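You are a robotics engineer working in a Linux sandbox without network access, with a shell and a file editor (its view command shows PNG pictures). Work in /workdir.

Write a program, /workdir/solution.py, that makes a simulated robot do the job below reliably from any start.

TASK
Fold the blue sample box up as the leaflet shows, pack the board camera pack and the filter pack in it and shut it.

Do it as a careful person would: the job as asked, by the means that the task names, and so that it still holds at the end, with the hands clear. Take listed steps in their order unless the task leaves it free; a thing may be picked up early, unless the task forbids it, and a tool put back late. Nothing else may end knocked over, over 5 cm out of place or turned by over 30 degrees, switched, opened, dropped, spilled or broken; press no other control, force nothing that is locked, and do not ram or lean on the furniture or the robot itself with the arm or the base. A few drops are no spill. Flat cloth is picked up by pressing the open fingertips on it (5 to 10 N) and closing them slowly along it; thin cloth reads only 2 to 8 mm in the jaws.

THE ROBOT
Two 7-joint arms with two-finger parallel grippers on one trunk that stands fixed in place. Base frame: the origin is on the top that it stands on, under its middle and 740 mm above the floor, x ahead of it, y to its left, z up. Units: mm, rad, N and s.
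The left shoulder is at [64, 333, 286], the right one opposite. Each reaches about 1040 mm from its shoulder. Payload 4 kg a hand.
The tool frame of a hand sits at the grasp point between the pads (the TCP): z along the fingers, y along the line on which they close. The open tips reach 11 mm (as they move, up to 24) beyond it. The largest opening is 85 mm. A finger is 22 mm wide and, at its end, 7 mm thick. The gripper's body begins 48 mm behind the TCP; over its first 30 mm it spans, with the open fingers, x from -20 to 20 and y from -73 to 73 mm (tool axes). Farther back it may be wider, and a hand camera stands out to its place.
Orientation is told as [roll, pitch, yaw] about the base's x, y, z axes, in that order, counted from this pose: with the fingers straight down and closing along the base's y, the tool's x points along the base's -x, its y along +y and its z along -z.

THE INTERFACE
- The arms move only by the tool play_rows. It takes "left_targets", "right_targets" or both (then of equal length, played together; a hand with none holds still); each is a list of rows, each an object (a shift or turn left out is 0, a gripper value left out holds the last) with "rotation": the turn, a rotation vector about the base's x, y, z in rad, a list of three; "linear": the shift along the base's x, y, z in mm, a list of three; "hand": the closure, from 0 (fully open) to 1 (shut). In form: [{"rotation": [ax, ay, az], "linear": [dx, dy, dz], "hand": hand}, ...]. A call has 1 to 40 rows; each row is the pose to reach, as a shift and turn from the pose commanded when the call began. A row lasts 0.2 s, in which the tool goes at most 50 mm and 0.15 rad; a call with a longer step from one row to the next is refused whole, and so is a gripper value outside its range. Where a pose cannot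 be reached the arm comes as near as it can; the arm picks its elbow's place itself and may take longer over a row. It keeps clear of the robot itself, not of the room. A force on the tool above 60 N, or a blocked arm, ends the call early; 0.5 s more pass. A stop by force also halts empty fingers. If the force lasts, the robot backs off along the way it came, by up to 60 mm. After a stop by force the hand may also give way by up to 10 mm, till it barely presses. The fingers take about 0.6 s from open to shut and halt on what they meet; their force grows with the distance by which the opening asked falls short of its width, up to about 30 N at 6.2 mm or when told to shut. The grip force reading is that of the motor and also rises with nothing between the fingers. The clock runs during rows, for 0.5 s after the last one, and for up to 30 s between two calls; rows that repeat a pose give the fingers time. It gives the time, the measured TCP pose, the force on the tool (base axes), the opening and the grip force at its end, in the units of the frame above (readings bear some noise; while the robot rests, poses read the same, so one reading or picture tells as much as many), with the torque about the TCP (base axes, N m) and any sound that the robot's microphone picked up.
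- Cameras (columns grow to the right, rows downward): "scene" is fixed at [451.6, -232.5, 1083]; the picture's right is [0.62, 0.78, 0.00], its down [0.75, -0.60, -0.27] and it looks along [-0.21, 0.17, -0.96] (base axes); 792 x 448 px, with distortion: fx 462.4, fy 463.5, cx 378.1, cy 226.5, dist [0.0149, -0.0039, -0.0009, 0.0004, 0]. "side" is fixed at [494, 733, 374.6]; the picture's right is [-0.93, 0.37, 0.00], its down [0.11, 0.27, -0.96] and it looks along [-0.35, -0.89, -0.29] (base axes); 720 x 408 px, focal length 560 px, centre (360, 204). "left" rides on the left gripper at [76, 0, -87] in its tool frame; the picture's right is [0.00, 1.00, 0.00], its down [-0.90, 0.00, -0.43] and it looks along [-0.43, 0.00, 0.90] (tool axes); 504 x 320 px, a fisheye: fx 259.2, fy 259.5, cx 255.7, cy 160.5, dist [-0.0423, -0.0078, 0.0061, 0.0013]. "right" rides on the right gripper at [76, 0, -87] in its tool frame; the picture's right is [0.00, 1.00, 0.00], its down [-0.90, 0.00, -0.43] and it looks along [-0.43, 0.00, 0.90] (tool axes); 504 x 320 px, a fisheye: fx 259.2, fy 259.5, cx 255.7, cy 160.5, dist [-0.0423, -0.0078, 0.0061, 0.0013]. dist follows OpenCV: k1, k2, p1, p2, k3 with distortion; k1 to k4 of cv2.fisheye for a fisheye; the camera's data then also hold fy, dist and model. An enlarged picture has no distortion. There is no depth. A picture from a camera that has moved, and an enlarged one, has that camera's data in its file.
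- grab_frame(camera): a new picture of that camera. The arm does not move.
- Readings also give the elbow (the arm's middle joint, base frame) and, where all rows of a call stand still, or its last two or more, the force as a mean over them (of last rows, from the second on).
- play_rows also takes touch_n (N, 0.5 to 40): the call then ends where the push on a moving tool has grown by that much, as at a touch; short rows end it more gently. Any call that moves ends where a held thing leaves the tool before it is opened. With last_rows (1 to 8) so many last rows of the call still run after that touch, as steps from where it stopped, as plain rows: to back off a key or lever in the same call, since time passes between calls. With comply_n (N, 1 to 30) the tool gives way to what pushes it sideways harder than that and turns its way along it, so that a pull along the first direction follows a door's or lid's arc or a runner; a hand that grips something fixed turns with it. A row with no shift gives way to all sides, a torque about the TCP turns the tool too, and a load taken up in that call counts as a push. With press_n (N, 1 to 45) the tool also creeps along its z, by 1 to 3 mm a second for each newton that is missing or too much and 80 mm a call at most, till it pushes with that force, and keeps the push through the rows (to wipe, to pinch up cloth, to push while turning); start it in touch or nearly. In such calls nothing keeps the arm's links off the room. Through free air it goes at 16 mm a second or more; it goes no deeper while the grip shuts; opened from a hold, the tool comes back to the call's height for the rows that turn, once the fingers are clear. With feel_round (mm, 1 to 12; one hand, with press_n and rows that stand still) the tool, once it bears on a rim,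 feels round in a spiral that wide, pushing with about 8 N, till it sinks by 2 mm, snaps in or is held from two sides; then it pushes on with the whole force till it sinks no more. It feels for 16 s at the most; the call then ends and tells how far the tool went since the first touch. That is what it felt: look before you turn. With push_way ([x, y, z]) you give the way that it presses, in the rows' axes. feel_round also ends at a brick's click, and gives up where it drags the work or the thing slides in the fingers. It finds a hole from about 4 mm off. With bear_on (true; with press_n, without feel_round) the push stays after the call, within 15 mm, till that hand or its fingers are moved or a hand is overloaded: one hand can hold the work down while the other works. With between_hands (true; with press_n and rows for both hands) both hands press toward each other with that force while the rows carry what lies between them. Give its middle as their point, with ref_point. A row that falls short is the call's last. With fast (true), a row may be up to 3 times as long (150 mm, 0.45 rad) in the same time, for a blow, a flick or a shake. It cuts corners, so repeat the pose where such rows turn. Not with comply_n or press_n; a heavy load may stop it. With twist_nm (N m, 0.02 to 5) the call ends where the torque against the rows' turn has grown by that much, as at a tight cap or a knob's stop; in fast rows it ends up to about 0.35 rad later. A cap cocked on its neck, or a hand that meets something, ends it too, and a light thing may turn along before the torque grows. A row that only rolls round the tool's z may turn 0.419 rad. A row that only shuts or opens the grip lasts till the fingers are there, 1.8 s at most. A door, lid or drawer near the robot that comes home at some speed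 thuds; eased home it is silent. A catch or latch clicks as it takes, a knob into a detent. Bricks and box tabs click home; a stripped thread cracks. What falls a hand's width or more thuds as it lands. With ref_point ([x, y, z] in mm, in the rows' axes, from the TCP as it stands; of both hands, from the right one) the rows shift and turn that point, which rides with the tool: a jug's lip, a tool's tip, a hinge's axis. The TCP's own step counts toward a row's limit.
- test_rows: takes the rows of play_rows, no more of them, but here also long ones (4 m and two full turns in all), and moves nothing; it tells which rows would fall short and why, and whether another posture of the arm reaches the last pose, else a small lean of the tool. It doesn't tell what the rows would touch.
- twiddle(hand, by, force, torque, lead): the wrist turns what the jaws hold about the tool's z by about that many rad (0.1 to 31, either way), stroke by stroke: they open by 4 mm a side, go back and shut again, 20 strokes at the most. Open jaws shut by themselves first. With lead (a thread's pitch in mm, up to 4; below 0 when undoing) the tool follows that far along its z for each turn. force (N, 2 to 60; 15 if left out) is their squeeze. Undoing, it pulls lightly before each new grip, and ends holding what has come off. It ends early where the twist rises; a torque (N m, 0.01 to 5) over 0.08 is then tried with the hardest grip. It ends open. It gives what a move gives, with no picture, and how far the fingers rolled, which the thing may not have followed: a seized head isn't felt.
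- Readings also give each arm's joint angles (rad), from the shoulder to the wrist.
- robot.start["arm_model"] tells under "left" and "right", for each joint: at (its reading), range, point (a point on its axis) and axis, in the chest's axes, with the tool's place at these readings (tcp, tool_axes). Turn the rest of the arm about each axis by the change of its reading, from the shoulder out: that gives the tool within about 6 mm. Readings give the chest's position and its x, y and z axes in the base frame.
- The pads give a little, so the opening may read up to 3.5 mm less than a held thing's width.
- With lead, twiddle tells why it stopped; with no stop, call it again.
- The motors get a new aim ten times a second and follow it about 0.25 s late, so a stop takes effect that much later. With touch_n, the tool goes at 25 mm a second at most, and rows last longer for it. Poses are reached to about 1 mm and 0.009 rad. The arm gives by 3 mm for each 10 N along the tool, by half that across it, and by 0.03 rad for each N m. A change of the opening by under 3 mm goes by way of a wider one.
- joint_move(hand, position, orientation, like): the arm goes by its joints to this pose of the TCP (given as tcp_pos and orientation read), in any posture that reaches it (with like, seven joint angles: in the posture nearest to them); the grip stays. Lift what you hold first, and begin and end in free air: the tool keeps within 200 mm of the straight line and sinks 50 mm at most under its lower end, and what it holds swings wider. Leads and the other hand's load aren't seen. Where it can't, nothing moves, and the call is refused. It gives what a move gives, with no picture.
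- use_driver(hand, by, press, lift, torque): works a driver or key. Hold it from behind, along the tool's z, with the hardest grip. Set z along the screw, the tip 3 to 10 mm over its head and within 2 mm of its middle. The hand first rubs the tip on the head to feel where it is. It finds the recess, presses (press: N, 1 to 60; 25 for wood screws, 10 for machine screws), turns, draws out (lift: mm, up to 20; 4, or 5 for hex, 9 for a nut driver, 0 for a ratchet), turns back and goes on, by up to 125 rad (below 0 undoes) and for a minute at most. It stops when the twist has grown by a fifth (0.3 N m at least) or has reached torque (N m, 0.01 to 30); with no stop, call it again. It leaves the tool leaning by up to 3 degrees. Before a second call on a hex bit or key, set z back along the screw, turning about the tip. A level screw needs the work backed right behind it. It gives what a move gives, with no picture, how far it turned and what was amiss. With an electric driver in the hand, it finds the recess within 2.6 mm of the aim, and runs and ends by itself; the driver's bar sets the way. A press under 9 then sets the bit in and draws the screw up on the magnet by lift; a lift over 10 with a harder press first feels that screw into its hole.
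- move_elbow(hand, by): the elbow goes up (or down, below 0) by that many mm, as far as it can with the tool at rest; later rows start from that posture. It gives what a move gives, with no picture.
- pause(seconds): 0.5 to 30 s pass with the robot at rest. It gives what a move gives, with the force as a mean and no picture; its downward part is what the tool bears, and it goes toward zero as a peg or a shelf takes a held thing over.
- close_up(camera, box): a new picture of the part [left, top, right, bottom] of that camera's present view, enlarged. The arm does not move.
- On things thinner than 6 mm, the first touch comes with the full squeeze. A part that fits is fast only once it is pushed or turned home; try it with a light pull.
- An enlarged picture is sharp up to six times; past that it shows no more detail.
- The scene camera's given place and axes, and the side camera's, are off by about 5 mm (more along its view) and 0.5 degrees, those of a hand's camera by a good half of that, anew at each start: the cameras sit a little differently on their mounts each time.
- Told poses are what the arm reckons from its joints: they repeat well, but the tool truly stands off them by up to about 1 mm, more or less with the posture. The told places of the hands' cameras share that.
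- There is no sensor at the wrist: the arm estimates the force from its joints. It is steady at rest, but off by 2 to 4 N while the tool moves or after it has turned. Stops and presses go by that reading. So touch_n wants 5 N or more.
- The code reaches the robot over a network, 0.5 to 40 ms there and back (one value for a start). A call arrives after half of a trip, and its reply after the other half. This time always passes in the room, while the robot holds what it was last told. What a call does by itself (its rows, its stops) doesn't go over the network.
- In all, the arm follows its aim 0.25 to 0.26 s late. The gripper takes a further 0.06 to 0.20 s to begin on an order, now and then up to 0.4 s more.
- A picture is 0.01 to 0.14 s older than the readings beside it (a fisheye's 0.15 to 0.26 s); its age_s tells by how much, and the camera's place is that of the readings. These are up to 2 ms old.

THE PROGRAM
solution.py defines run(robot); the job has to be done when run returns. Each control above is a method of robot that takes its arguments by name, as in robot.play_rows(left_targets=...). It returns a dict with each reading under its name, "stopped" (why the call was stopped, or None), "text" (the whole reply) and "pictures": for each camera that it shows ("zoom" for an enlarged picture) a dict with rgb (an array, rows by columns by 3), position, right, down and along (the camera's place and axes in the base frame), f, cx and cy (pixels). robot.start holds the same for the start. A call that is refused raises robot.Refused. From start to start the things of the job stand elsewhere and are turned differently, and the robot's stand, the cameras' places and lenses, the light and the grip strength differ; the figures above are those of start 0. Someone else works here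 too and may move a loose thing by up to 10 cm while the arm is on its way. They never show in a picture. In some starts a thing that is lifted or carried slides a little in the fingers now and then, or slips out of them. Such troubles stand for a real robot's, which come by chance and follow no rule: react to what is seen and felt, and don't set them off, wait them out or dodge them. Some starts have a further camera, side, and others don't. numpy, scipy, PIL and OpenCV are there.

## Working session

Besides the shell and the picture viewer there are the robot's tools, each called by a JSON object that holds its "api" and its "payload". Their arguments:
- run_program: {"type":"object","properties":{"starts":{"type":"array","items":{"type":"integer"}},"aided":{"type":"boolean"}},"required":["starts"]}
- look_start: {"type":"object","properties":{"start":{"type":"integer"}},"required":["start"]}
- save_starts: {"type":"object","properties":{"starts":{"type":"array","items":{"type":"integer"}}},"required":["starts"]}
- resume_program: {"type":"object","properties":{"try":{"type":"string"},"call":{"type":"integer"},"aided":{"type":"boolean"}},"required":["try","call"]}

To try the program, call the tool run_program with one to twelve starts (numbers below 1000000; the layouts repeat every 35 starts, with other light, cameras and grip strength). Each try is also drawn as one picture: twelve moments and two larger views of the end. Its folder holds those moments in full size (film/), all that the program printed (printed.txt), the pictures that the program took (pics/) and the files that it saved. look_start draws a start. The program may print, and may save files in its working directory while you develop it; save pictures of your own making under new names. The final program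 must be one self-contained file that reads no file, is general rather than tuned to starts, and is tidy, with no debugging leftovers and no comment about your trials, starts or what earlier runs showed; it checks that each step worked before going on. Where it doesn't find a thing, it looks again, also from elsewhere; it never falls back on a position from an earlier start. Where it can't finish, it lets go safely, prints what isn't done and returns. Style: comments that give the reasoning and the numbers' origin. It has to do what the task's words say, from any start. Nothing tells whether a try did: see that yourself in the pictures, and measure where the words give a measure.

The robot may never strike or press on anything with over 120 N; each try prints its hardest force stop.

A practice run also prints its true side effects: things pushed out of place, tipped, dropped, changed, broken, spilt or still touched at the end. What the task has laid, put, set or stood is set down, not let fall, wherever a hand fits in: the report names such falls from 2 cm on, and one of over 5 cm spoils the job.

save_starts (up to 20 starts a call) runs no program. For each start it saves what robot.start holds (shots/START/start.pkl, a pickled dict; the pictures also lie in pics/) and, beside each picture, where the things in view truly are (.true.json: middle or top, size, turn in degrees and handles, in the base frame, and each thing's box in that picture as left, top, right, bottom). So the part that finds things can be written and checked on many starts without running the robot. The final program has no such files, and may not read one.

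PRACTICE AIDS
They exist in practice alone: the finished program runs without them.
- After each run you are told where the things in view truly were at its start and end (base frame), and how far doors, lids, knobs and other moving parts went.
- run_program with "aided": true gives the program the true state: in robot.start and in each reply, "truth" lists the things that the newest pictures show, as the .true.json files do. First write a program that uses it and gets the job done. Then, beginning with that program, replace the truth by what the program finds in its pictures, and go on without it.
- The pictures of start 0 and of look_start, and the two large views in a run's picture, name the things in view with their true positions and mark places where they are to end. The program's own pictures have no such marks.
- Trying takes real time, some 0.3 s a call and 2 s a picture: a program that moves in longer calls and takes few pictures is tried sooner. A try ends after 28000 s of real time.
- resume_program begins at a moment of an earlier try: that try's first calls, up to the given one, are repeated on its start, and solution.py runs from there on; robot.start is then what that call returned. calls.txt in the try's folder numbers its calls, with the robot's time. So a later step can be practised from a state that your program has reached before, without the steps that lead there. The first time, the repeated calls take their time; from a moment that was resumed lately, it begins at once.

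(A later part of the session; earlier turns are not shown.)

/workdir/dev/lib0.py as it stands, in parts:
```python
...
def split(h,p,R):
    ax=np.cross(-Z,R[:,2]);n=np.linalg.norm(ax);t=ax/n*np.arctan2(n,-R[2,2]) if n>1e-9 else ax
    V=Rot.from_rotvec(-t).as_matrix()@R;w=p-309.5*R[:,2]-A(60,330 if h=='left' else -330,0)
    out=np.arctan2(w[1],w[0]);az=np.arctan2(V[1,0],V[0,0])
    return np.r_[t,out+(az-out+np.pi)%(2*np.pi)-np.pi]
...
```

```bash
cd /workdir; sed -n 1175,1634p solution.py
```

```text
    # ---- bringing the flat blank between the arms

    def plan_drag(self, shift):
        """Where two open fingertips can press on one panel and go most of this way."""
        plans = []
        seats = [(0, 0, 90, 0), (0, 167, 90, 0), (0, 85, 90, 5), (0, 247, 90, 10), (0, -80, 90, 15)]
        seats += [(side * x, 0, 0, 10) for side in (1, -1) for x in (119, 185)]
        for x, y, across, cost in seats:
            for hand in SHOULDER:
                for toward in (across, across + 180):
                    for lean in (0, 15, 30):
                        # The finger's corner that bears on the card is to be on the seat.
                        axes = rot(Z, toward) @ tool(0, lean)
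                        tips = vec(x, y, 3) - (11 * axes[:, 0] if lean else 0)
                        start = self.on_box(tips, axes, 70)
                        gaps = np.minimum.accumulate([
                            room(hand, shifted(start, share * shift), self.leaflet_ahead)
                            for share in np.linspace(0, 1, 11)])
                        steps = int((gaps > 8).sum()) - 1
                        if steps > 1 and all(self.can_enter(hand, shifted(start, share * shift))
                                             for share in (0, steps / 10)):
                            score = 20 * steps + min(gaps[steps], 30) - cost - lean / 3
                            plans.append((score, hand, start, shift * steps / 10))
        if not plans:
            raise Trouble("no hand reaches the blank")
        return max(plans, key=lambda plan: plan[0])[1:]

    def entry(self, waypoint):
        """The way from the free room ahead of the robot down to 50 over a waypoint on the table."""
        above = shifted(waypoint, 50 * Z)
        outside = vec(np.clip(above[0][0], 220, 320), above[0][1], 200)
        return [shifted(above, share * (outside - above[0])) for share in np.linspace(1, 0, 5)]

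    def can_enter(self, hand, waypoint):
        position, axes, opening = waypoint
        tips = [position + axes @ vec(0, way * opening / 2, tip_length(opening)) for way in (1, -1)]
        return (all(self.table[0] < tip[0] < self.table[1] for tip in tips)
                and all(room(hand, pose, self.leaflet_ahead) > 5 for pose in self.entry(waypoint))
                and all(np.linalg.norm(position - seat) > 40
                        for other, seat in self.failed_seats if other == hand))

    def approach(self, hand, waypoint):
        self.rest(HAND[-SIDE[hand]])
        try:
            self.arms.move(hand, *self.entry(waypoint), shifted(waypoint, 8 * Z))
            self.arms.touch(hand, -18 * Z, "the table")
        except Trouble:
            self.failed_seats.append((hand, waypoint[0]))
            self.leave_table(hand)
            raise

    def drag(self, shift):
        """Card follows fingertips that press with 14 N by about five sixths of their way."""
        shift = shift * min(1, 170 / np.linalg.norm(shift))
        hand, start, stroke = self.plan_drag(shift * 1.2)
        self.approach(hand, start)
        self.arms.wipe(hand, stroke, 14, 60)
        self.box = Place(*(self.box.middle + stroke / 1.2)[:2], self.box.yaw)
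        self.leave_table(hand)

    def leave_table(self, hand):
        self.arms.move(hand, *self.entry(self.arms.here(hand))[::-1])

    def plan_turn(self, angle):
        """The push on an edge that turns the blank farthest toward this angle, or None.

        A push turns it about a point on the far side of its centre of friction,
        at the squared radius of gyration over the push's lever.
        """
        edges = [(vec(side * 190, end * 49.5, 0), -end * Y) for side in (1, -1) for end in (1, -1)]
        edges += [(vec(side * x, y, 0), -side * X) for side in (1, -1)
                  for x, y in ((72.5, 242), (134.5, -80), (128.5, 177))]
        outline = self.box.world(OUTLINE)
        limit = max(LEAFLET_FOOT - 10, outline[:, 0].max() + 3) if self.leaflet_ahead else np.inf
        plans = []
        for point, inward in edges:
            lever = np.cross(point - FRICTION_CENTRE, inward)[2]
            if lever * angle < 0:
                continue
            pivot = self.box.world(FRICTION_CENTRE + np.cross(Z, inward) * GYRATION ** 2 / lever)
            for hand in SHOULDER:
                for quarter in range(4):
                    axes = tool(heading(inward) + 90 * quarter)
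                    contact = self.on_box(point - inward * (7 if quarter % 2 else 11), axes)
                    way = [shifted(contact, -14 * self.box.axes @ inward)]
                    if not self.can_enter(hand, way[0]):
                        continue
                    for step in range(0, int(min(abs(angle), 70)) + 1, 5):
                        turn = rot(Z, np.sign(angle) * step)
                        waypoint = turned(contact, pivot, turn)
                        centre = pivot + turn @ (self.box.world(FRICTION_CENTRE) - pivot)
                        swept = pivot + (outline - pivot) @ turn.T
                        if (room(hand, waypoint, self.leaflet_ahead) < 8
                                or not self.can_enter(hand, waypoint) or swept[:, 0].max() > limit
                                or centre[0] < 20 or abs(centre[1]) > 230
                                or any(np.linalg.norm(swept - pack.place.middle, axis=1).min() < 50
                                       for pack in self.packs if pack.place)):
                            break
                        way.append(waypoint)
                    turned_by = 5 * (len(way) - 2)
                    if turned_by >= 20:
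                        turn = rot(Z, np.sign(angle) * turned_by)
                        after = Place(*(pivot + turn @ (self.box.middle - pivot))[:2],
                                      self.box.yaw + np.sign(angle) * turned_by)
                        plans.append((turned_by + abs(lever) / 20, hand, way, after))
        return max(plans, key=lambda plan: plan[0])[1:] if plans else None

    def push(self, hand, way, after):
        """The card is 3 thick, so the fingertips have to stay on the table as they push."""
        self.approach(hand, way[0])
        lowered = self.arms.here(hand)[0] - way[0][0]
        self.arms.move(hand, *[shifted(waypoint, lowered * Z) for waypoint in way[1:]], speed=80,
                       press_n=6, push_way=[0, 0, -1])
        self.arms.shift(hand, unit(way[-2][0] - way[-1][0]) * 5 + 3 * Z)
        self.box = after
        self.leave_table(hand)

    def next_flat_move(self):
        """The next drag or push as (method, arguments), or None when the blank lies right."""
        angle = wrap(90 - self.box.yaw)
        # If the front wall would not come up, it is tried farther from the table's edge.
        shift = FLAT_PLACE.middle - 15 * min(self.retries, 2) * X - self.box.middle
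        if self.leaflet_ahead:
            shift[0] = min(shift[0], LEAFLET_FOOT - 28 - self.box.world(OUTLINE)[:, 0].max())
        if abs(angle) < 21:
            return (self.drag, [shift]) if np.linalg.norm(shift) > 22 else None
        plan = self.plan_turn(angle)
        if plan:
            return self.push, plan
        # No push has room: bring it to where it can spin, 240 being its radius.
        centre = self.box.world(FRICTION_CENTRE)
        if self.leaflet_ahead:
            shift = vec(LEAFLET_FOOT - 265, np.clip(centre[1], -60, 60), 0) - centre
        if np.linalg.norm(shift) < 20:
            shift = vec(0, -np.sign(centre[1]) * 100, 0)
        return self.drag, [shift]

    def square_up(self):
        """Drag and turn the flat blank till it lies between the arms, its lid toward the robot."""
        for _ in range(20):
            self.measure(*SHOULDER)
            move = self.next_flat_move()
            if move is None:
                self.calibrate()
                if self.next_flat_move() is None:
                    return
                continue
            move[0](*move[1])
        raise Trouble("the blank could not be brought between the arms")

    # ---- step 2 of the leaflet: front and back wall

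    def wall_push(self, crease, flat, angles, axes, length=WALL, overlap=15):
        way = [behind(crease, flat, angle, length, overlap, axes) for angle in angles]
        return [self.on_box(vec(*tips[:2], max(tips[2], 1)), axes) for tips in way]

    def lift_front_edge(self):
        """No finger gets under flat card, but a pad that bears on its edge lifts it by friction."""
        # Tilted by 3.5, the inner finger clears the card while the outer one is on the table.
        arms, axes = self.arms, rot(X, 3.5) @ tool(0)
        pad = rot(X, 3.5) @ vec(0, OPEN / 2, 0)     # from the outer pad to the jaws' middle
        outside = self.on_box(vec(45, -122, 8) + pad, axes, OPEN)
        arms.move("left", shifted(outside, 70 * Z), outside)
        arms.touch("left", -18 * Z, "the table")
        if outside[0][2] - arms.here("left")[0][2] > 9.4:
            # The outer finger hangs past the table's edge, and the inner one has met the card.
            arms.shift("left", 3 * Z)
        if not arms.shift("left", self.box.axes @ (18 * Y), touch_n=6, speed=10):
            return                      # the edge stands off the table already
        # The edge is 7 away.  The pad gives 0.55 for each N and needs 12 N or more to hold it.
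        early = max(0, 6 - self.box.local(arms.here("left")[0])[1] + self.box.local(outside[0])[1])
        arms.shift("left", self.box.axes @ ((early + 8 + min(self.retries, 2)) * Y))
        edge = self.box.local(arms.here("left")[0]) + tip_length(OPEN) * axes[:, 2] - pad
        crease = vec(45, 0, 0) + FRONT_CREASE
        arms.move("left", *[self.on_box(crease + rot(X, -angle) @ (edge - crease) + pad, axes, OPEN)
                            for angle in (11, 22, 33, 45)], speed=150)
        arms.shift("left", self.box.axes @ vec(0, -30, 0))

    def raise_front(self):
        """The right hand holds the floor down; the left ends up holding the front wall."""
        arms, axes, crease = self.arms, tool(0), vec(62, 0, 0) + FRONT_CREASE
        self.hover("left")
        holder = tool(180, -12, -10)
        self.pin("right", (-32, 28, 5), holder, 42, self.on_box(vec(-50, 15, 90), holder))
        self.measure("left")
        self.folds["front"] = 10
        self.lift_front_edge()
        arms.move("left", self.on_box(vec(62, -128, 50), axes), self.on_box(vec(62, -128, 1), axes))
        arms.move("left", *self.wall_push(crease, -Y, range(5, 131, 9), axes), speed=90)
        arms.wait(3)
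        top = crease + vec(0, -4, 85)
        arms.move("left", *self.wall_push(crease, -Y, range(120, 59, -15), axes),
                  self.on_box(top - 36 * Y, axes), self.on_box(top, axes, 60))
        arms.move("left", (*self.on_box(crease + 35 * Z, axes)[:2], 60))
        self.grasp_wall("left", Y)
        self.folds["front"] = 88

    def swung(self, angle, radius=2 * HALF_DEPTH):
        """The left hand on the front wall, with the floor swung up about the back crease."""
        crease = BACK_CREASE + 62 * X + rot(X, -angle) @ (-radius * Y)
        lean = rot(X, -min(angle, 20))  # more would bring the wrist to the mast
        return self.on_box(crease + lean @ (35 * Z), lean @ tool(0))

    def crease_back(self):
        """Crease the back wall by swinging the floor up while the lid's side is held down."""
        arms, axes = self.arms, tool(180, 0, 8)
        self.hold(1, Place(262, 0, 90), self.raise_front)
        self.folds["back"] = 10
        # Held by the back wall at first, so that the lid's own crease stays whole and stiff.
        self.pin("right", (-70, 105, 3), axes, 15, self.on_box(vec(-70, 105, 70), axes))
        arms.move("left", *[self.swung(angle) for angle in range(5, 86, 5)], speed=80)
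        arms.move("left", *[self.swung(angle) for angle in range(80, 49, -5)], speed=120)
        axes = tool(180)
        arms.shift("right", 30 * Z)
        arms.move("right", self.on_box(vec(-110, 110, 90), axes))
        # Past upright there is no room there, and the hand holds the lid's wing instead.
        self.box = Place(300, 25, 90)
        arms.move_both({"left": [self.swung(50)], "right": [self.on_box(vec(-105, 150, 70), axes)]},
                       speed=80)
        self.pin("right", (-100, 178, 3), axes, 15, self.on_box(vec(-100, 178, 50), axes))
        arms.move("left", *[self.swung(angle, 107.5) for angle in range(56, 123, 6)], speed=80)
        arms.wait(5)
        arms.move("left", *[self.swung(angle) for angle in range(116, 73, -6)], speed=120)
        leaving = [self.on_box(tips, tool(195, 0, -12))
                   for tips in ((-125, 165, 140), (-235, -20, 150))]
        arms.move("right", self.on_box(vec(-108, 182, 60), axes), *leaving)
        # As the floor comes down the lid rises, and its end, 220 from the crease, has to
        # pass in front of the mast's foot (60 from its axis, 117 high).
        way = []
        for angle in (74, *range(70, -1, -5)):
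            self.box = Place(np.interp(angle, (0, 10, 20, 30, 40), (250, 285, 312, 330, 342)), 0, 90)
            way.append(self.swung(angle))
        arms.move("left", *way, speed=100)
        self.carry("left", WALL_PLACE)
        self.folds["back"] = 60
        self.check_folds("right", 35, "the back wall", "back")

    def stand_front_wall(self):
        """The swing has opened the front crease.  A tilt of the hand sets it to over 50 again."""
        arms, crease = self.arms, vec(62, 0, 0) + FRONT_CREASE

        def push(angles):
            """The wrist keeps back from a leaflet at first, and from the mast at the end."""
            return [self.wall_push(FRONT_CREASE + 30 * X, -Y, [angle],
                                   tool(0, 0, np.interp(angle, (50, 120), (8, -6))))[0]
                    for angle in angles]

        held = arms.here("left")
        arms.move("left", *[turned(held, self.box.world(crease), rot(self.box.axes @ X, -angle))
                            for angle in (8, 16, 24)])
        arms.wait(4)
        self.let_go("left", OPEN, 50)
        start = push([36])[0]
        arms.move("left", shifted(start, 70 * Z), shifted(start, 60 * Z), start)
        arms.move("left", *push(range(50, 131, 10)), speed=120)
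        arms.move("left", *push(range(134, 159, 4)), speed=40)
        arms.wait(6)
        way = push(range(140, 69, -10))
        arms.move("left", *way, shifted(way[-1], 70 * Z), speed=120)
        self.folds["front"] = 87

    def stand_back_wall(self):
        """Push the lid over by its wing, then follow it down to the wall and press that."""
        arms = self.arms

        def push(angles, x, length, overlap=20):
            """Close to the robot the hand is turned, or the last joint would meet its stop."""
            turns = np.interp(angles, (80, 110), (-22, 0))
            crease = BACK_CREASE + x * X
            return [self.wall_push(crease, Y, [angle], tool(turn, 0, 8), length, overlap)[0]
                    for angle, turn in zip(angles, turns)]

        def passing(*tips):
            return self.on_box(tips, tool(-22, -10))

        on_wing = partial(push, x=97, length=154)
        on_lid = partial(push, x=55, length=150)
        on_wall = partial(push, x=30, length=WALL + 4, overlap=15)
        arms.move("left", passing(125, -40, 150), passing(125, 165, 150),
                  shifted(on_wing([46])[0], self.box.axes @ vec(12, 4, 20)))
        arms.move("left", *on_wing(range(46, 119, 6)), *on_lid([122]), *on_wall([125]), speed=100)
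        arms.move("left", *on_wall(range(130, 159, 4)), speed=40)
        arms.wait(6)
        arms.move("left", *on_wall([140, 125]), *on_lid([122]), *on_wing([110, 95, 78]), speed=120)
        arms.move("left", passing(130, 100, 160), passing(140, -40, 170))
        self.folds["back"] = 86

    def stand_walls(self):
        """The right hand holds its side flap down while the left folds both walls to 150."""
        axes = side_tool(-1, 0, 10, -22)
        self.hold(1, WALL_PLACE, self.raise_front)
        self.pin("right", (-195, 0, 5), axes, 30, self.on_box(vec(-195, 0, 90), axes))
        self.stand_front_wall()
        self.stand_back_wall()
        # The side flaps have bent the ears back a little.
        self.folds.update({(ear, side): -10 for ear in EARS.values() for side in HAND})
        self.check_folds("left", 72, "the front or back wall", "front", "back")

    # ---- step 3: the ears

    def grasp_front(self, side):
        """Leaning outward, the hand leaves the middle and the other side free."""
        hand = HAND[side]
        grip = (*self.on_box(vec(side * 46, -HALF_DEPTH, 35), side_tool(side, 0, 20))[:2], 45)
        self.arms.move(hand, backed(grip, 80), backed(grip, 42))
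        self.arms.reach_in(hand, grip, "the front wall")
        self.grasp_wall(hand, Y)

    def fold_ear(self, side, end):
        """end is 1 for the back wall's ear and -1 for the front wall's."""
        arms, hand = self.arms, HAND[side]

        def push(angle, shift=(0, 0, 0)):
            radius, z, *leaning = interpolate(EAR_PUSH[end], angle)
            axes = side_tool(side, *leaning)
            along = vec(side * cos(angle), -end * sin(angle), 0)
            normal = vec(side * sin(angle), end * cos(angle), 0)
            # A finger that leans over the ear meets its top edge, not its face.
            top = np.interp(radius, (36, 48), (56, 46))
            over = max(0, normal @ axes[:, 2]) / -axes[2, 2] * (top - z)
            tips = vec(side * EAR_CREASE, end * HALF_DEPTH, z) + radius * along
            return self.on_box(tips + (finger_offset(normal, axes) + over) * normal + shift, axes)

        if end > 0:
            arms.move(hand, push(-16, (side * 60, -60, 90)), push(-16, (side * 30, 12, 0)),
                      push(-16, (0, 12, 0)))
        else:
            arms.move(hand, push(-16, (0, -8, 70)), push(-16, (0, -8, 0)))
        arms.move(hand, *[push(angle) for angle in np.linspace(-16, 150, 17)], speed=80)
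        arms.wait(6)
        way = [push(angle) for angle in np.linspace(135, 70, 6)]
        arms.move(hand, *way, backed(way[-1], 80), speed=120)
        self.folds[EARS[end], side] = 88

    def nudge_back_wall(self, side):
        """Folding the ears leaves the back wall leaning back; a push on the wing rights it."""
        def straddle(y, x=115, z=131):
            return self.on_box(vec(side * x, y, z), side_tool(side, 0), OPEN)

        hand = HAND[side]
        self.arms.move(hand, straddle(-40, 130, 170), straddle(70, 125, 165), straddle(70))
        # The back finger, 42 behind the middle, takes the lid to 99.
        self.arms.move(hand, straddle(-8), speed=80)
        self.arms.wait(1)
        self.arms.move(hand, straddle(40), straddle(40, 125, 170), straddle(-40, 130, 180), speed=120)

    def fold_ears(self, side):
        view = self.hold(-side, WORK_PLACE, lambda: self.grasp_front(-side))
        for end, ear in EARS.items():
            if not self.retries or self.fold_seen(view, (ear, side)) < 68:
                self.fold_ear(side, end)
        self.nudge_back_wall(side)
        self.check_folds(HAND[side], 68, "an ear", *[(ear, side) for ear in EARS.values()])

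    # ---- steps 4 and 5: the side walls

    def crease_side(self, hand, side):
        """Tip the box onto its side flap, which afterwards stands off the table."""
        held, pivot = self.arms.here(hand), self.box.world(side * HALF_LENGTH * X)
        way = [turned(held, pivot, rot(self.box.axes @ Y, side * angle)) for angle in range(0, 46, 5)]
        self.arms.move(hand, *way[1:], speed=100)
        self.arms.wait(4)
        self.arms.move(hand, *way[-2::-1], speed=100)
        self.folds["outer", side] = 20

    def inner_finger(self, side, x, z, opening=50):
        """Jaws that stand across a side wall, with the back of the inner finger at x."""
        tips = vec(side * (x + 7 + opening / 2), -4, z)
        return self.on_box(tips, side_tool(side, -90, 0, -14), opening)

    def bend_side(self, side):
        """The inner finger raises the flap and bends it over the ears."""
        arms, hand, finger = self.arms, HAND[side], partial(self.inner_finger, side)
        arms.move(hand, finger(235, 130), finger(235, 10))
        # The flap is 131 long; the finger meets its end 15 above its tip.
        arms.move(hand, *[finger(89.5 + 131 * cos(angle), max(8, 131 * sin(angle) - 15))
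                          for angle in range(10, 91, 10)], speed=120)
        # The rim is too narrow to be bent by itself, so it has to turn square while the inner
        # wall's crease is still whole: a push close to the two creases favours the outer one.
        radii = (52, 52, 50, 44, 36, 30, 28, 28, 28)
        arms.move(hand, *[finger(88 - radius * sin(angle) + HALF_CARD * cos(angle),
                                 63 + radius * cos(angle) + HALF_CARD * sin(angle))
                          for angle, radius in zip(range(10, 91, 10), radii)], speed=60)
        arms.move(hand, finger(60, 56.5), speed=15)
        arms.wait(2)

    def catch_side(self, side):
        """A flap that has sprung back stands half open: the outer finger raises it."""
        def outer_finger(x, z, lean, opening=OPEN):
            tips = vec(side * x, -4, z) + rot(Y, side * lean) @ (-side * opening / 2 * X)
            return self.on_box(tips, side_tool(side, -90, lean, -14), opening)

        arms, hand = self.arms, HAND[side]
        arms.move(hand, *[outer_finger(144, z, 15) for z in (150, 110, 28)])
        arms.move(hand, *[outer_finger(91 + 60 * cos(angle), 52 * sin(angle), 5 + angle / 4.5)
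                          for angle in (45, 60, 75, 90)],
                  *[outer_finger(90, 52, 25, opening) for opening in (75, 65, 55)], speed=80)

    def roll_side(self, side):
        """Down over the inner wall's free edge, and the jaws narrow till both walls lie together."""
        arms, hand, finger = self.arms, HAND[side], partial(self.inner_finger, side)

        def pinch(z):
            """The two walls and the ear between them are 9.5 thick; asking for 7 gives about 8 N."""
            return *finger(72.5, z, 11)[:2], 7

        arms.move(hand, finger(34, 54), finger(34, 33), speed=60)
        # The tabs scrape over the floor on their last way, so the pads rise again as they shut.
        arms.move(hand, *[finger(84 - opening, z, opening) for opening, z in (
            (43, 27), (36, 20), (29, 13), (22, 14), (16, 15.5))], speed=30)
        for z in (17, 19, 21, 23):
            arms.move(hand, *[pinch(z)] * 4)
            if arms.opening(hand) < 11.5:
                break
        # Only now do the tabs stand over their slots, and the pads can draw them down.
        arms.move(hand, pinch(z - 8), speed=15)
        arms.set_jaws(hand, 24)

    def seat_side(self, side):
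        """30 N (12 deep) on the rim send the tabs home, and in 4 s the creases settle square."""
        arms, hand, axes = self.arms, HAND[side], side_tool(side, -90, 0, -14)

        def over_rim(height, opening=0):
            """The leaning fingertips' lower corner is 11 from their middle."""
            return *self.on_box(vec(side * 84.5, 0, RIM + height + 11 * sin(14)), axes)[:2], opening

        arms.move(hand, over_rim(14, None), over_rim(14, None))
        arms.move(hand, over_rim(8))
        arms.move(hand, over_rim(-12), speed=15)
        arms.wait(4)
        arms.move(hand, over_rim(25))

    def grasp_side(self, side, y=-8, lean=14):
        hand = HAND[side]
        grip = (*self.on_box(vec(side * 84.75, y, 33), side_tool(side, -90, 0, -lean))[:2], 30)
        self.arms.move(hand, backed(grip, 60), backed(grip, 42))
        self.arms.reach_in(hand, grip, "a side wall")
        self.grasp_wall(hand, X)

    def fold_side(self, side):
        """The other hand holds the front wall or, once that is made, its own side wall."""
        hand, clicks = HAND[side], self.clicks_before.setdefault(side, self.arms.clicks)
        self.hold(-side, WORK_PLACE, lambda: self.grasp_front(-1) if side > 0 else self.grasp_side(1))
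        self.rest(hand)
        if ("inner", side) in self.folds:
            self.catch_side(side)
        else:
            self.crease_side(HAND[-side], side)
            self.bend_side(side)
        self.folds.update({("outer", side): 45, ("rim", side): 40, ("inner", side): 57})
        self.roll_side(side)
        self.seat_side(side)
        # Two clicks at once may sound as one, so after a second go one will do.
        if self.arms.clicks < clicks + (1 if self.retries else 2):
            raise Trouble("the tabs of a side wall did not click home")
        self.folds.update({(name, side): 90 for name in ("outer", "rim", "inner")}, front=90)

    # ---- packing
    # The jaws close along the box, and their links, 61 to either side, must stay inside its
    # rims at 80.  So the first pack is laid in at 12 and pushed on to 42, where the lid's wing
```

```bash
cd /workdir/dev; cat > al2.py <<'E'
import sys
def load(d):
    out=[];t0=0
    for l in open(d+'/calls.txt'):
        p=l.split(); t=float(p[1]); out.append((int(p[0]),t,t-t0,p[3])); t0=t
    return out
for r,lo,hi in [x.split(':') for x in sys.argv[1:]]:
    a=load('/workdir/runs/'+r); print(r)
    s=''
    for c in a[int(lo):int(hi)]:
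        s+= (f'\n [{c[0]} t={c[1]:.0f}] G' if c[3]=='grab_frame' and c[2]>0.15 else ' G' if c[3]=='grab_frame' else f' {c[2]:.1f}' + {'play_rows':'','pause':'P','move_elbow':'E','joint_move':'J'}[c[3]])
    print(s)
E
python3 al2.py 062_start728:0:333 062_start724:0:140 062_start729:0:250 062_start731:130:365
```

```text
062_start728
 0.9 8.9J 7.1J 1.1
 [5 t=18] G G G 2.5
 [9 t=21] G G 16.9 1.7 4.1
 [14 t=44] G 1.1 1.9 1.7 3.1 1.1 1.1 0.9 1.2 1.5 1.3
 [25 t=60] G G G 4.1
 [29 t=64] G G 2.9 6.9 1.3 1.1 1.8 1.0 1.7 6.5
 [39 t=88] G G 3.1
 [42 t=91] G G 3.0
 [45 t=94] G G 1.5 3.9 1.3 1.9
 [51 t=104] G 3.0 1.4 1.8 0.7 1.3 0.7 1.4 3.3 3.5P 2.6 1.0 1.3 0.9 1.1 1.5 3.7
 [68 t=133] G 3.5 1.2 2.0 3.9 1.9 1.0 0.7 1.1 1.1 0.9 1.3 1.9 2.9 5.5P 2.2 0.9 2.9 4.1 0.9 2.5
 [89 t=176] G 0.9
 [91 t=177] G 3.7 1.2 2.0 1.7 4.5P 1.5 1.0 1.7 2.4 1.9 6.5P 2.9 2.9 5.0 2.1 6.5P 3.1 2.5 2.6 0.8E
 [112 t=234] G 1.0E 3.1 2.2 1.5 1.0 1.1 0.9 3.1
 [121 t=248] G 4.2 5.3 6.5P 4.1 2.1 3.9 6.6P 2.9 2.9 1.5 1.5P 2.2 2.9 0.8E
 [136 t=296] G 1.0E 3.4 2.2 1.3 1.0 1.1 0.7 2.9 0.8E
 [146 t=310] G 4.9 6.1 6.5P 3.5 2.1 4.0 6.5P 2.9 3.2 1.5 1.5P 2.1 3.0 1.6E
 [161 t=360] G 0.8
 [163 t=361] G 1.8 0.8E 2.7 4.5P 2.6 2.5 2.3 2.4 1.1 2.5P 1.5 2.2 1.3 1.1 1.8 1.1 1.2 2.0 4.5P 0.7 1.5 1.5 2.2 1.1 1.0 1.1 0.7 3.1
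 [192 t=415] G 1.9 0.8E 2.4 4.5P 2.3 2.5 3.1 2.3 1.1 2.6P 1.5 2.6 1.3 1.2 1.3 1.1 1.3 1.9 4.5P 1.5 0.9 1.1 1.5
 [216 t=460] G G 4.9 0.8E 4.0
 [221 t=470] G 1.1 2.0 2.0 5.8 2.6 3.5 1.2 1.1 2.5 0.8E
 [232 t=493] G G 2.7 1.3E 3.1 1.5 2.1 1.1 2.5
 [241 t=508] G G
 [243 t=509] G G 4.6 0.9E 2.3
 [248 t=517] G 1.3 1.9 1.6 5.1 2.9 3.6 1.1 1.9 2.4 0.9E
 [259 t=540] G G 1.5E
 [262 t=542] G G 2.7 2.9 1.2 1.1 0.8E
 [269 t=551] G 3.8 1.1 5.3 2.7 0.9 0.9 2.5 3.3 6.6P 2.5 3.1
 [281 t=584] G 2.0 2.2 1.1 1.1 1.2 1.5 1.1
 [289 t=594] G 3.6 1.2 5.3 2.5 0.9 1.0 2.3 3.3 6.6P 2.5 3.1
 [301 t=627] G 0.8
 [303 t=628] G 4.2 1.1 3.7 4.6P 1.7 0.9 0.9 0.7 1.2 0.9 3.9 1.4 1.9 3.1
 [318 t=659] G 3.8 3.4 3.5P 3.5 1.5 1.7 5.5P 1.0 1.0 1.2 3.2 1.4E
 [331 t=690] G G 3.0
062_start724
 1.0 9.2J 7.1J 1.1
 [5 t=19] G G G 2.5
 [9 t=22] G G 16.5 2.5 3.3
 [14 t=44] G 1.2 1.9 1.9 3.1 1.1 1.6 0.9 1.2 1.3 1.7
 [25 t=61] G G G 4.7
 [29 t=66] G G 2.8 4.1 1.2 2.8 0.9 0.7 1.9 3.5
 [39 t=84] G G 2.9 6.3 1.4 1.1 3.6 0.9 1.8 5.9
 [49 t=108] G G 2.9 6.1 1.4 1.6 1.6 0.9 1.2 1.3 5.1 0.8E 2.5 1.3E
 [63 t=136] G G 2.9 3.0 1.2 1.7 1.9 1.5 1.1 2.5 2.5
 [74 t=154] G G 3.9
 [77 t=158] G G 3.0
 [80 t=162] G G 1.5 0.8E 3.5 1.3 1.9 0.9E
 [88 t=172] G 3.8 1.2 1.8 0.7 1.3 0.8 1.3 3.3 3.6P 2.6 1.0 1.3 0.9 1.2 2.1 3.5
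 [105 t=203] G 3.6 1.2 2.0 3.9 2.0 0.9 1.5 0.9 2.0 1.0 1.3 2.0 2.9 5.5P 2.2 0.9 3.5 4.1 0.8 2.7
 [126 t=248] G 0.8
 [128 t=249] G 3.7 1.3 1.9 1.8 4.5P 1.5 1.0 1.7 2.4 1.9 6.6P 2.7
062_start729
 1.4 8.8J 6.7J 1.1
 [5 t=18] G G G 1.9
 [9 t=21] G G 17.2 2.4 3.5
 [14 t=44] G 1.2 1.9 1.8 3.1 1.1 1.6 0.9 1.1 1.3 1.5
 [25 t=60] G G G 7.0
 [29 t=67] G 1.1 1.9 1.6 3.2 1.1 1.1 0.9 1.1 1.3 1.1
 [40 t=82] G G G 5.9
 [44 t=88] G G 2.4 3.3 1.3 1.1 1.0 1.1 0.9 1.3 1.3 2.4 2.5
 [57 t=107] G G 3.1 2.5 1.3 1.1 1.7 1.1 2.4 2.6
 [67 t=123] G G 3.2
 [70 t=127] G G 3.7
 [73 t=131] G G 1.2 3.3 1.3 1.9
 [79 t=139] G 3.7 1.4 2.0 0.7 1.3 0.7 1.3 3.3 3.5P 2.7 0.9 1.3 0.9 1.3 1.5 2.7
 [96 t=169] G 3.5 1.2 1.9 3.9 1.9 0.9 0.8 1.0 1.1 0.9 1.2 2.0 2.9 5.5P 2.1 0.9 2.9 4.2 0.7 2.5
 [117 t=211] G 0.9
 [119 t=212] G 3.7 1.3 1.9 1.7 4.5P 1.3 1.1 1.8 2.3 1.9 6.5P 2.7 2.9 5.0 2.1 6.5P 3.1 1.9 2.4 0.8E
 [140 t=268] G 1.0E 3.3 2.2 1.1 0.9 1.1 1.0 3.1
 [149 t=282] G 4.2 5.3 6.5P 3.4 2.1 3.9 6.5P 3.1 2.8 1.5 1.6P 2.1 2.9 0.8E
 [164 t=329] G 1.0E 3.2 2.2 1.1 0.9 1.2 0.7 2.9 0.8E
 [174 t=343] G 4.2 5.3 6.6P 3.3 2.1 3.9 6.5P 2.9 3.8 1.5 1.5P 2.1 3.0 1.7E
 [189 t=392] G 0.8
 [191 t=393] G 2.6 0.8E 2.7 4.5P 2.7 3.1 2.3 2.4 1.1 2.5P 1.5 2.1 1.3 1.1 1.4 1.1 1.2 1.9 4.5P 0.9 2.0 1.7 2.2 1.1 1.1 1.1 0.8 3.1
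 [220 t=448] G 2.5 0.8E 2.4 4.5P 2.3 2.3 3.1 2.3 1.1 2.5P 1.5 2.1 1.4 1.6 1.9 2.0 1.2 1.9 4.5P 0.7 1.2 1.1 1.3
 [244 t=494] G G 4.9 0.8E 2.3
 [249 t=503] G 1.1
062_start731

 [131 t=287] G G 2.0 4.3 1.1 4.0 1.7 0.7 1.9 2.4
 [141 t=306] G G 2.8 4.3 1.3 0.8 1.5 3.9 1.0 2.4 2.5
 [152 t=327] G G 3.2 3.3 1.2 1.1 2.1 1.0 1.9 2.5
 [162 t=343] G G 3.1 2.5 1.2 1.1 1.8 1.0 1.9 2.0
 [172 t=358] G G 3.1
 [175 t=362] G G 3.7
 [178 t=366] G G 1.3 4.0 1.2 1.9
 [184 t=374] G 3.2 1.3 2.0 0.7 1.3 0.7 1.3 3.3 3.6P 2.1 0.9 1.3 0.9 1.1 1.3 3.4
 [201 t=403] G 3.5 1.2 1.9 4.0 1.9 0.9 0.7 1.0 1.1 0.9 1.2 1.9 2.9 5.5P 2.2 0.9 3.4 4.3 0.7 3.3
 [222 t=447] G 0.8
 [224 t=448] G 3.8 1.2 2.0 1.7 4.5P 1.3 0.9 1.7 2.3 2.0 6.5P 2.8 2.9 4.9 2.2 6.5P 3.1 1.9 2.3 0.8E
 [245 t=504] G 0.9E 3.6 2.2 1.3 0.9 1.1 1.1 3.2
 [254 t=518] G 4.2 5.3 6.5P 3.5 2.1 3.9 6.5P 2.9 2.9 1.7 1.5P 2.1 2.9 0.8E
 [269 t=565] G 0.9E 3.9 2.2 1.3 1.1 1.9 0.7 2.9 0.8E
 [279 t=581] G 4.2 6.1 6.5P 3.5 2.3 1.1 1.1 1.3 3.6 0.8E 0.9 1.1 1.9 3.0 1.7E 2.5
 [296 t=623] G G 3.6 3.0 1.1 0.7
 [302 t=632] G 4.1 4.0 6.5P 3.0 2.7 1.5 1.5P 2.3 2.9
 [312 t=661] G 0.9
 [314 t=662] G 2.5 0.8E 3.4 4.5P 2.6 2.4 3.1 2.3 1.1 2.5P 1.5 2.1 1.4 1.1 1.3 1.1 1.2 1.9 4.5P 0.7 2.1 1.6 2.2 1.1 2.5 1.1 0.7 3.2
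 [343 t=719] G 2.5 3.1 4.5P 2.3 3.0 2.4 2.3 1.1 2.5P 1.5 2.2 1.3 1.6 1.8 1.1 1.2 1.9 4.5P 0.7 1.9 1.1 1.4
```

```bash
cd /workdir/dev; cat x_head.py; cat ed.py; sed -n 92,160p ../solution.py; sed -n 1745,1875p ../solution.py; sed -n 435,474p ../solution.py
```

```text
def boot(robot,runname,stage):
    p=Proxy(robot);job=Job(p)
    S=pickle.load(open(f'/workdir/runs/{runname}/st_{stage}.pkl','rb'))
    job.box=Place(*S['box']);job.folds=S['folds'];job.mounts=S['mounts'];job.leaflet_ahead=S['la']
    for k,q in zip(job.packs,S['packs']): k.place=None if q is None else Place(*q)
    job.arms.holds=S['holds'];job.__dict__.update(S.get('more',{}))
    def say(t):
        T=p.truth();print(f'[{p.n}] {t:10s}',p.state(True).split('box')[0],'box',fm(T['blue sample box']['centre'],1) if 'blue sample box' in T else '',' '.join(f"{v}={T[k]['now']:.1f}" for k,v in SHN.items() if k in T and v in('B','ro','rt','ri','lo','lt','li','rbe','rfe')))
    return p,job,say
def sub(f,*pairs):
    p=f'/workdir/dev/src/{f}.py';s=open(p).read()
    for a,b in zip(pairs[::2],pairs[1::2]):
        assert s.count(a)==1,(s.count(a),a);s=s.replace(a,b)
    open(p,'w').write(s)
        return (np.linalg.norm(self.middle - other.middle) < distance
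                and abs(wrap(self.yaw - other.yaw)) < angle)


# ----------------------------------------------------------------- the blank
# The die cut of this kind of box, measured on enlarged pictures.  The card is
# 3 thick and its creases lie in its middle plane.

HALF_CARD = 1.5
HALF_LENGTH, HALF_DEPTH = 88, 54        # of the floor, to its creases
WALL = 61                               # front and back wall, crease to crease
LID = 104.5
RIM = 64                                # top of a rolled side wall
EAR_CREASE, WING_CREASE = 85, 77


def rectangle(x0, x1, y0, y1):
    return [(x0, y0), (x1, y0), (x1, y1), (x0, y1)]


def mirrored(half):
    return half + [(-x, y) for x, y in reversed(half)]


class Panel:
    """One panel of the blank, with points every 4 mm round its flat outline."""

    def __init__(self, parent, outline, crease, axis):
        self.parent, self.crease, self.axis = parent, vec(*crease, HALF_CARD), axis
        corners = np.array(outline, float)
        turning = np.sign(cv2.contourArea(corners.astype(np.float32), True))
        points, normals = [], []
        for a, b in zip(corners, np.roll(corners, -1, 0)):
            count = max(1, round(np.linalg.norm(b - a) / 4))
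            along = unit(b - a)
            for k in range(count):
                points.append([*(a + (b - a) * (k + .5) / count), HALF_CARD])
                normals.append(turning * vec(along[1], -along[0], 0))
        self.points, self.normals = np.array(points), np.array(normals)


def die_cut():
    ear = [(85, 56.5), (130, 56.5), (134.5, 61), (134.5, 97), (109, 111.5), (85, 113)]
    wing = [(77, 117.5), (100, 127), (109, 135), (115, 143), (128.5, 160), (128.5, 194),
            (77, 212.5)]
    inner = [(156, 51), (214.3, 48.3), (214.3, 38), (217.5, 36), (217.5, 20), (214.3, 18)]
    inner += [(x, -y) for x, y in reversed(inner)]
    front = mirrored([(85.5, -54), (85.5, -115), (10.5, -115), (7.4, -107.6), (3, -105)])
    tuck = mirrored([(72.5, 219.5), (72.5, 256), (67, 269), (54.5, 274)])
    panels = {"floor": Panel(None, rectangle(-88, 88, -54, 54), (0, 0), X),
              "front": Panel("floor", front, (0, -54), -X),
              "back": Panel("floor", rectangle(-85.5, 85.5, 54, 115), (0, 54), X),
              "lid": Panel("back", rectangle(-78.5, 78.5, 115, 219.5), (0, 115), X),
              "tuck": Panel("lid", tuck, (0, 219.5), X)}
    for side in (1, -1):
        for name, parent, outline, crease in (
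                ("front ear", "front", [(x, -y) for x, y in ear], EAR_CREASE),
                ("back ear", "back", ear, EAR_CREASE),
                ("wing", "lid", wing, WING_CREASE),
                ("outer", "floor", rectangle(88, 149.5, -55.3, 55.3), 88),
                ("rim", ("outer", side), rectangle(149.5, 156, -51, 51), 149.5),
                ("inner", ("rim", side), inner, 156)):
            panels[name, side] = Panel(parent, [(side * x, y) for x, y in outline],
                                       (side * crease, 0), -side * Y)
    return panels


PANELS = die_cut()
OUTLINE = np.vstack([panel.points[::3] for panel in PANELS.values()])
    def fold_wing(self, side):
        """A whole crease is stiffer than the lid's hold, so the jaws break it; a push does the rest."""
        arms, hand = self.arms, HAND[side]

        def grip(angle, up=0, opening=None):
            turn = rot(Z, -side * angle)
            tips = vec(side * WING_CREASE, 56, 118 + up) + turn @ (side * 38 * X)
            return *self.on_box(tips, turn @ side_tool(side, 0))[:2], opening

        def push(angle, shift=(0, 0, 0)):
            radius, z, *leaning = interpolate(WING_PUSH, angle)
            axes = side_tool(side, *leaning)
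            # The back wall has 4 degrees of play either way, and the push takes it up.
            lid = rot(X, np.interp(angle, (70, 110), (1, -7)))
            along = lid @ vec(side * cos(angle), -sin(angle), 0)
            normal = lid @ vec(side * sin(angle), cos(angle), 0)
            tips = BACK_CREASE + side * WING_CREASE * X + lid @ ((WALL + z) * Z) + radius * along
            return self.on_box(tips + finger_offset(normal, axes) * normal + shift, axes)

        view = self.hold(-side, Place(265, -side * 40, 90), lambda: self.grasp_side(-side, -25, 18))
        if not self.retries or self.fold_seen(view, ("wing", side)) < 20:
            arms.move(hand, grip(0, 120, 45), grip(0))
            arms.grasp(hand, 1.5, 6, "a wing")
            arms.move(hand, *[grip(angle) for angle in (*range(10, 101, 10), 100, 100, 100, 100)])
            arms.move(hand, *[grip(angle) for angle in range(90, 49, -10)])
            self.let_go(hand, distance=60)
        arms.move(hand, push(20, (side * 15, 0, 60)), push(20))
        arms.move(hand, *[push(angle) for angle in np.linspace(30, 158, 14)], speed=70)
        arms.wait(6)
        way = [push(angle) for angle in np.linspace(143, 70, 6)]
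        arms.move(hand, *way, backed(way[-1], 60), speed=120)
        self.folds["wing", side] = 92
        self.check_folds(hand, 78, "a wing", ("wing", side))

    def crease_tuck(self):
        """The jaws break the tuck's crease; tilting farther would take the wrist too far out."""
        arms = self.arms

        def grip(angle, reach=24, opening=None):
            turn = rot(X, angle - 4)
            tips = tuck_crease(94, 86) - 50 * X + turn @ (reach * Z)
            return *self.on_box(tips, turn @ tool(180))[:2], opening

        self.hold(1, Place(250, 40, 90), lambda: self.grasp_side(1, -25, 18))
        arms.move("right", self.on_box(vec(-170, 0, 260), tool(180), 60), grip(0, 85), grip(0))
        arms.grasp("right", 1.5, 6, "the tuck")
        arms.move("right", *[grip(angle) for angle in range(8, 65, 8)])
        arms.wait(4)
        arms.move("right", *[grip(angle) for angle in (56, 48, 40)])
        self.let_go("right", distance=65)
        self.folds["tuck"] = 36
        self.carry("left", Place(265, 40, 90))

    # ---- step 7: shutting the lid

    def press_rim(self, side):
        """Two fingertips on the rim's outer half hold the box and leave the wing room to enter."""
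        hand, axes = HAND[side], side_tool(side, 0, 21)
        seat = self.on_box(vec(side * 93, -18, RIM + 8), axes, 44)
        self.arms.move(hand, self.on_box(vec(side * 135, -60, 130), side_tool(side, -45, 10, -10), 44),
                       shifted(seat, self.box.axes @ vec(side * 30, 0, 50)), seat)
        self.arms.touch(hand, -18 * Z, "the rim")
        self.arms.press(hand, 17, self.box.axes @ vec(-side * .19, 0, -1))

    def steer_tuck(self):
        """The open jaws sit astride the corner of lid and tuck and steer the tuck in."""
        arms, x, upright, jaws = self.arms, -35 * X, tool(180), 39

        def on_tuck(tuck):
            """Short of square it is the outer edge of the finger's end, 7 thick, that bears."""
            edge = 7 * (tuck < 90)
            pad = tuck_crease(89) + rot(X, tuck) @ vec(0, HALF_CARD, 41 + edge) + edge * Y
            return self.on_box(pad + x + jaws / 2 * Y, upright, jaws)

        def on_corner(rise, tuck, lean, opening=jaws, depth=None):
            tips, axes = astride(rise, tuck, lean, opening, depth)
            return self.on_box(tips + x, axes, opening)

        if "lid" not in self.folds:
            # The front finger folds the tuck down while the lid is still upright and stiff.  It
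            # must not slide toward the tuck's end, or its friction would pull the lid along.
            start = shifted(on_tuck(35), self.box.axes @ (42 * Y))
            arms.move("right", shifted(on_tuck(35), 55 * Z), shifted(start, 40 * Z), start)
            arms.move("right", *[on_tuck(tuck) for tuck in np.linspace(35, 118, 10)], speed=50)
            arms.wait(3)
            self.folds.update(lid=45, tuck=60)
            states = np.linspace((86, 118, 0), (42, 118, 16), 10)
        else:
            # The lid has sprung half open again: the back finger takes it, then the jaws narrow.
            way = [on_corner(rise, 55, lean, OPEN, depth)
                   for rise, lean, depth in np.linspace((80, 0, 20), (44, -10, 9), 5)]
            arms.move("right", shifted(way[0], 75 * Z), way[0])
            arms.move("right", *way[1:], *[on_corner(44, 55, -10, opening, 9)
                                           for opening in np.linspace(80, jaws, 9)], speed=50)
            states = np.linspace((44, 62, -9), (42, 118, 16), 8)
        # Folded by 118, the tuck's end passes inside the front wall.
        states = np.vstack([states, np.linspace((38, 118, 20), (23, 112, 30), 4)])
        arms.move("right", *[on_corner(*state) for state in states], speed=40)

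    def press_lid(self):
        """The back finger takes the lid home.  Returns the height at which it came to rest."""
        arms = self.arms

        def on_lid(rise, lean=0):
            tips = tuck_crease(rise, 90) + rot(X, -rise) @ vec(-35, 28, HALF_CARD)
            return self.on_box(tips + rot(X, lean) @ (-22 * Y), rot(X, lean) @ tool(180), 44)

        arms.move("right", on_lid(22, 15), on_lid(20), speed=40)
        arms.move("right", *[on_lid(rise) for rise in (14, 8, 3, -3)], touch_n=14)
        arms.wait(5)
        height = arms.pose("right")[0][2] - tip_length(44)
        arms.shift("right", 60 * Z)
        return height

    def shut_lid(self):
        if "left" in self.arms.holds:
            self.let_go("left", distance=60)
        else:
            self.measure(*SHOULDER)
        self.press_rim(1)
        self.measure("right")
        self.steer_tuck()
        if self.press_lid() > RIM + 1:
            raise Trouble("the lid met something on its way down")
        self.let_go("left")
        self.folds.update(lid=89, tuck=89)
        views = self.measure(*SHOULDER)
        self.folds["lid"] = min(lid_angle(views, self.box), 89)
        if self.folds["lid"] < 85:
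            raise Trouble("the lid did not stay shut")
        self.rest(*SHOULDER)

    return max(range(20, 101), key=agreement)


def print_match(view, pack, z, poses):
    """Correlation of the pack's print with the picture, for rows of (x, y, yaw)."""
    c, s = cos(poses[:, 2:]), sin(poses[:, 2:])
    x, y = pack.points.T
    points = np.stack([poses[:, :1] + c * x - s * y, poses[:, 1:2] + s * x + c * y,
                       np.full((len(poses), len(x)), float(z))], -1)
    seen = sample(view.rgb, view.project(points))
    yellow = seen[..., 0].mean(1) > 1.35 * seen[..., 2].mean(1)
    seen = pack.unshaded(seen)
    sizes = np.linalg.norm(seen, axis=(1, 2)) * np.linalg.norm(pack.pattern)
    match = (seen * pack.pattern).sum((1, 2)) / (sizes + 1e-3)
    return np.where(yellow == pack.yellow, np.nan_to_num(match), 0)


def find_pack(view, pack, z, xs, ys):
    """The pack with its top at height z within these ranges, and how well its print matches."""
    step = 1.5
    x, y = np.meshgrid(np.arange(*xs, step), np.arange(*ys, step))
    plane = sample(view.bright, view.project(np.stack([x, y, np.full(x.shape, float(z))], -1)))
    plane = np.nan_to_num(plane)
    # Every dark spot of about the dot's size is tried in all turns.
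    spot = cv2.GaussianBlur(plane, (0, 0), 7) - cv2.GaussianBlur(plane, (0, 0), 2.5)
    peaks = np.flatnonzero((spot == cv2.dilate(spot, np.ones((7, 7)))) & (spot > 4) & (plane > 0))
    peaks = peaks[np.argsort(-spot.flat[peaks])[:150]]
    if not len(peaks):
        return None, 0
    poses = np.array([(x.flat[k], y.flat[k], yaw) for k in peaks for yaw in range(0, 360, 15)])
    best = (None, 0)
    for k in np.argsort(-print_match(view, pack, z, poses))[:3]:
        fit = minimize(lambda pose: -print_match(view, pack, z, pose[None])[0], poses[k],
                       method="Nelder-Mead",
                       options={"initial_simplex": poses[k] + np.r_[[[0, 0, 0]], np.diag([2, 2, 6])],
                                "xatol": .1, "fatol": 1e-4})
        if -fit.fun > best[1]:
            best = (Place(*fit.x), -fit.fun)
    return best
```

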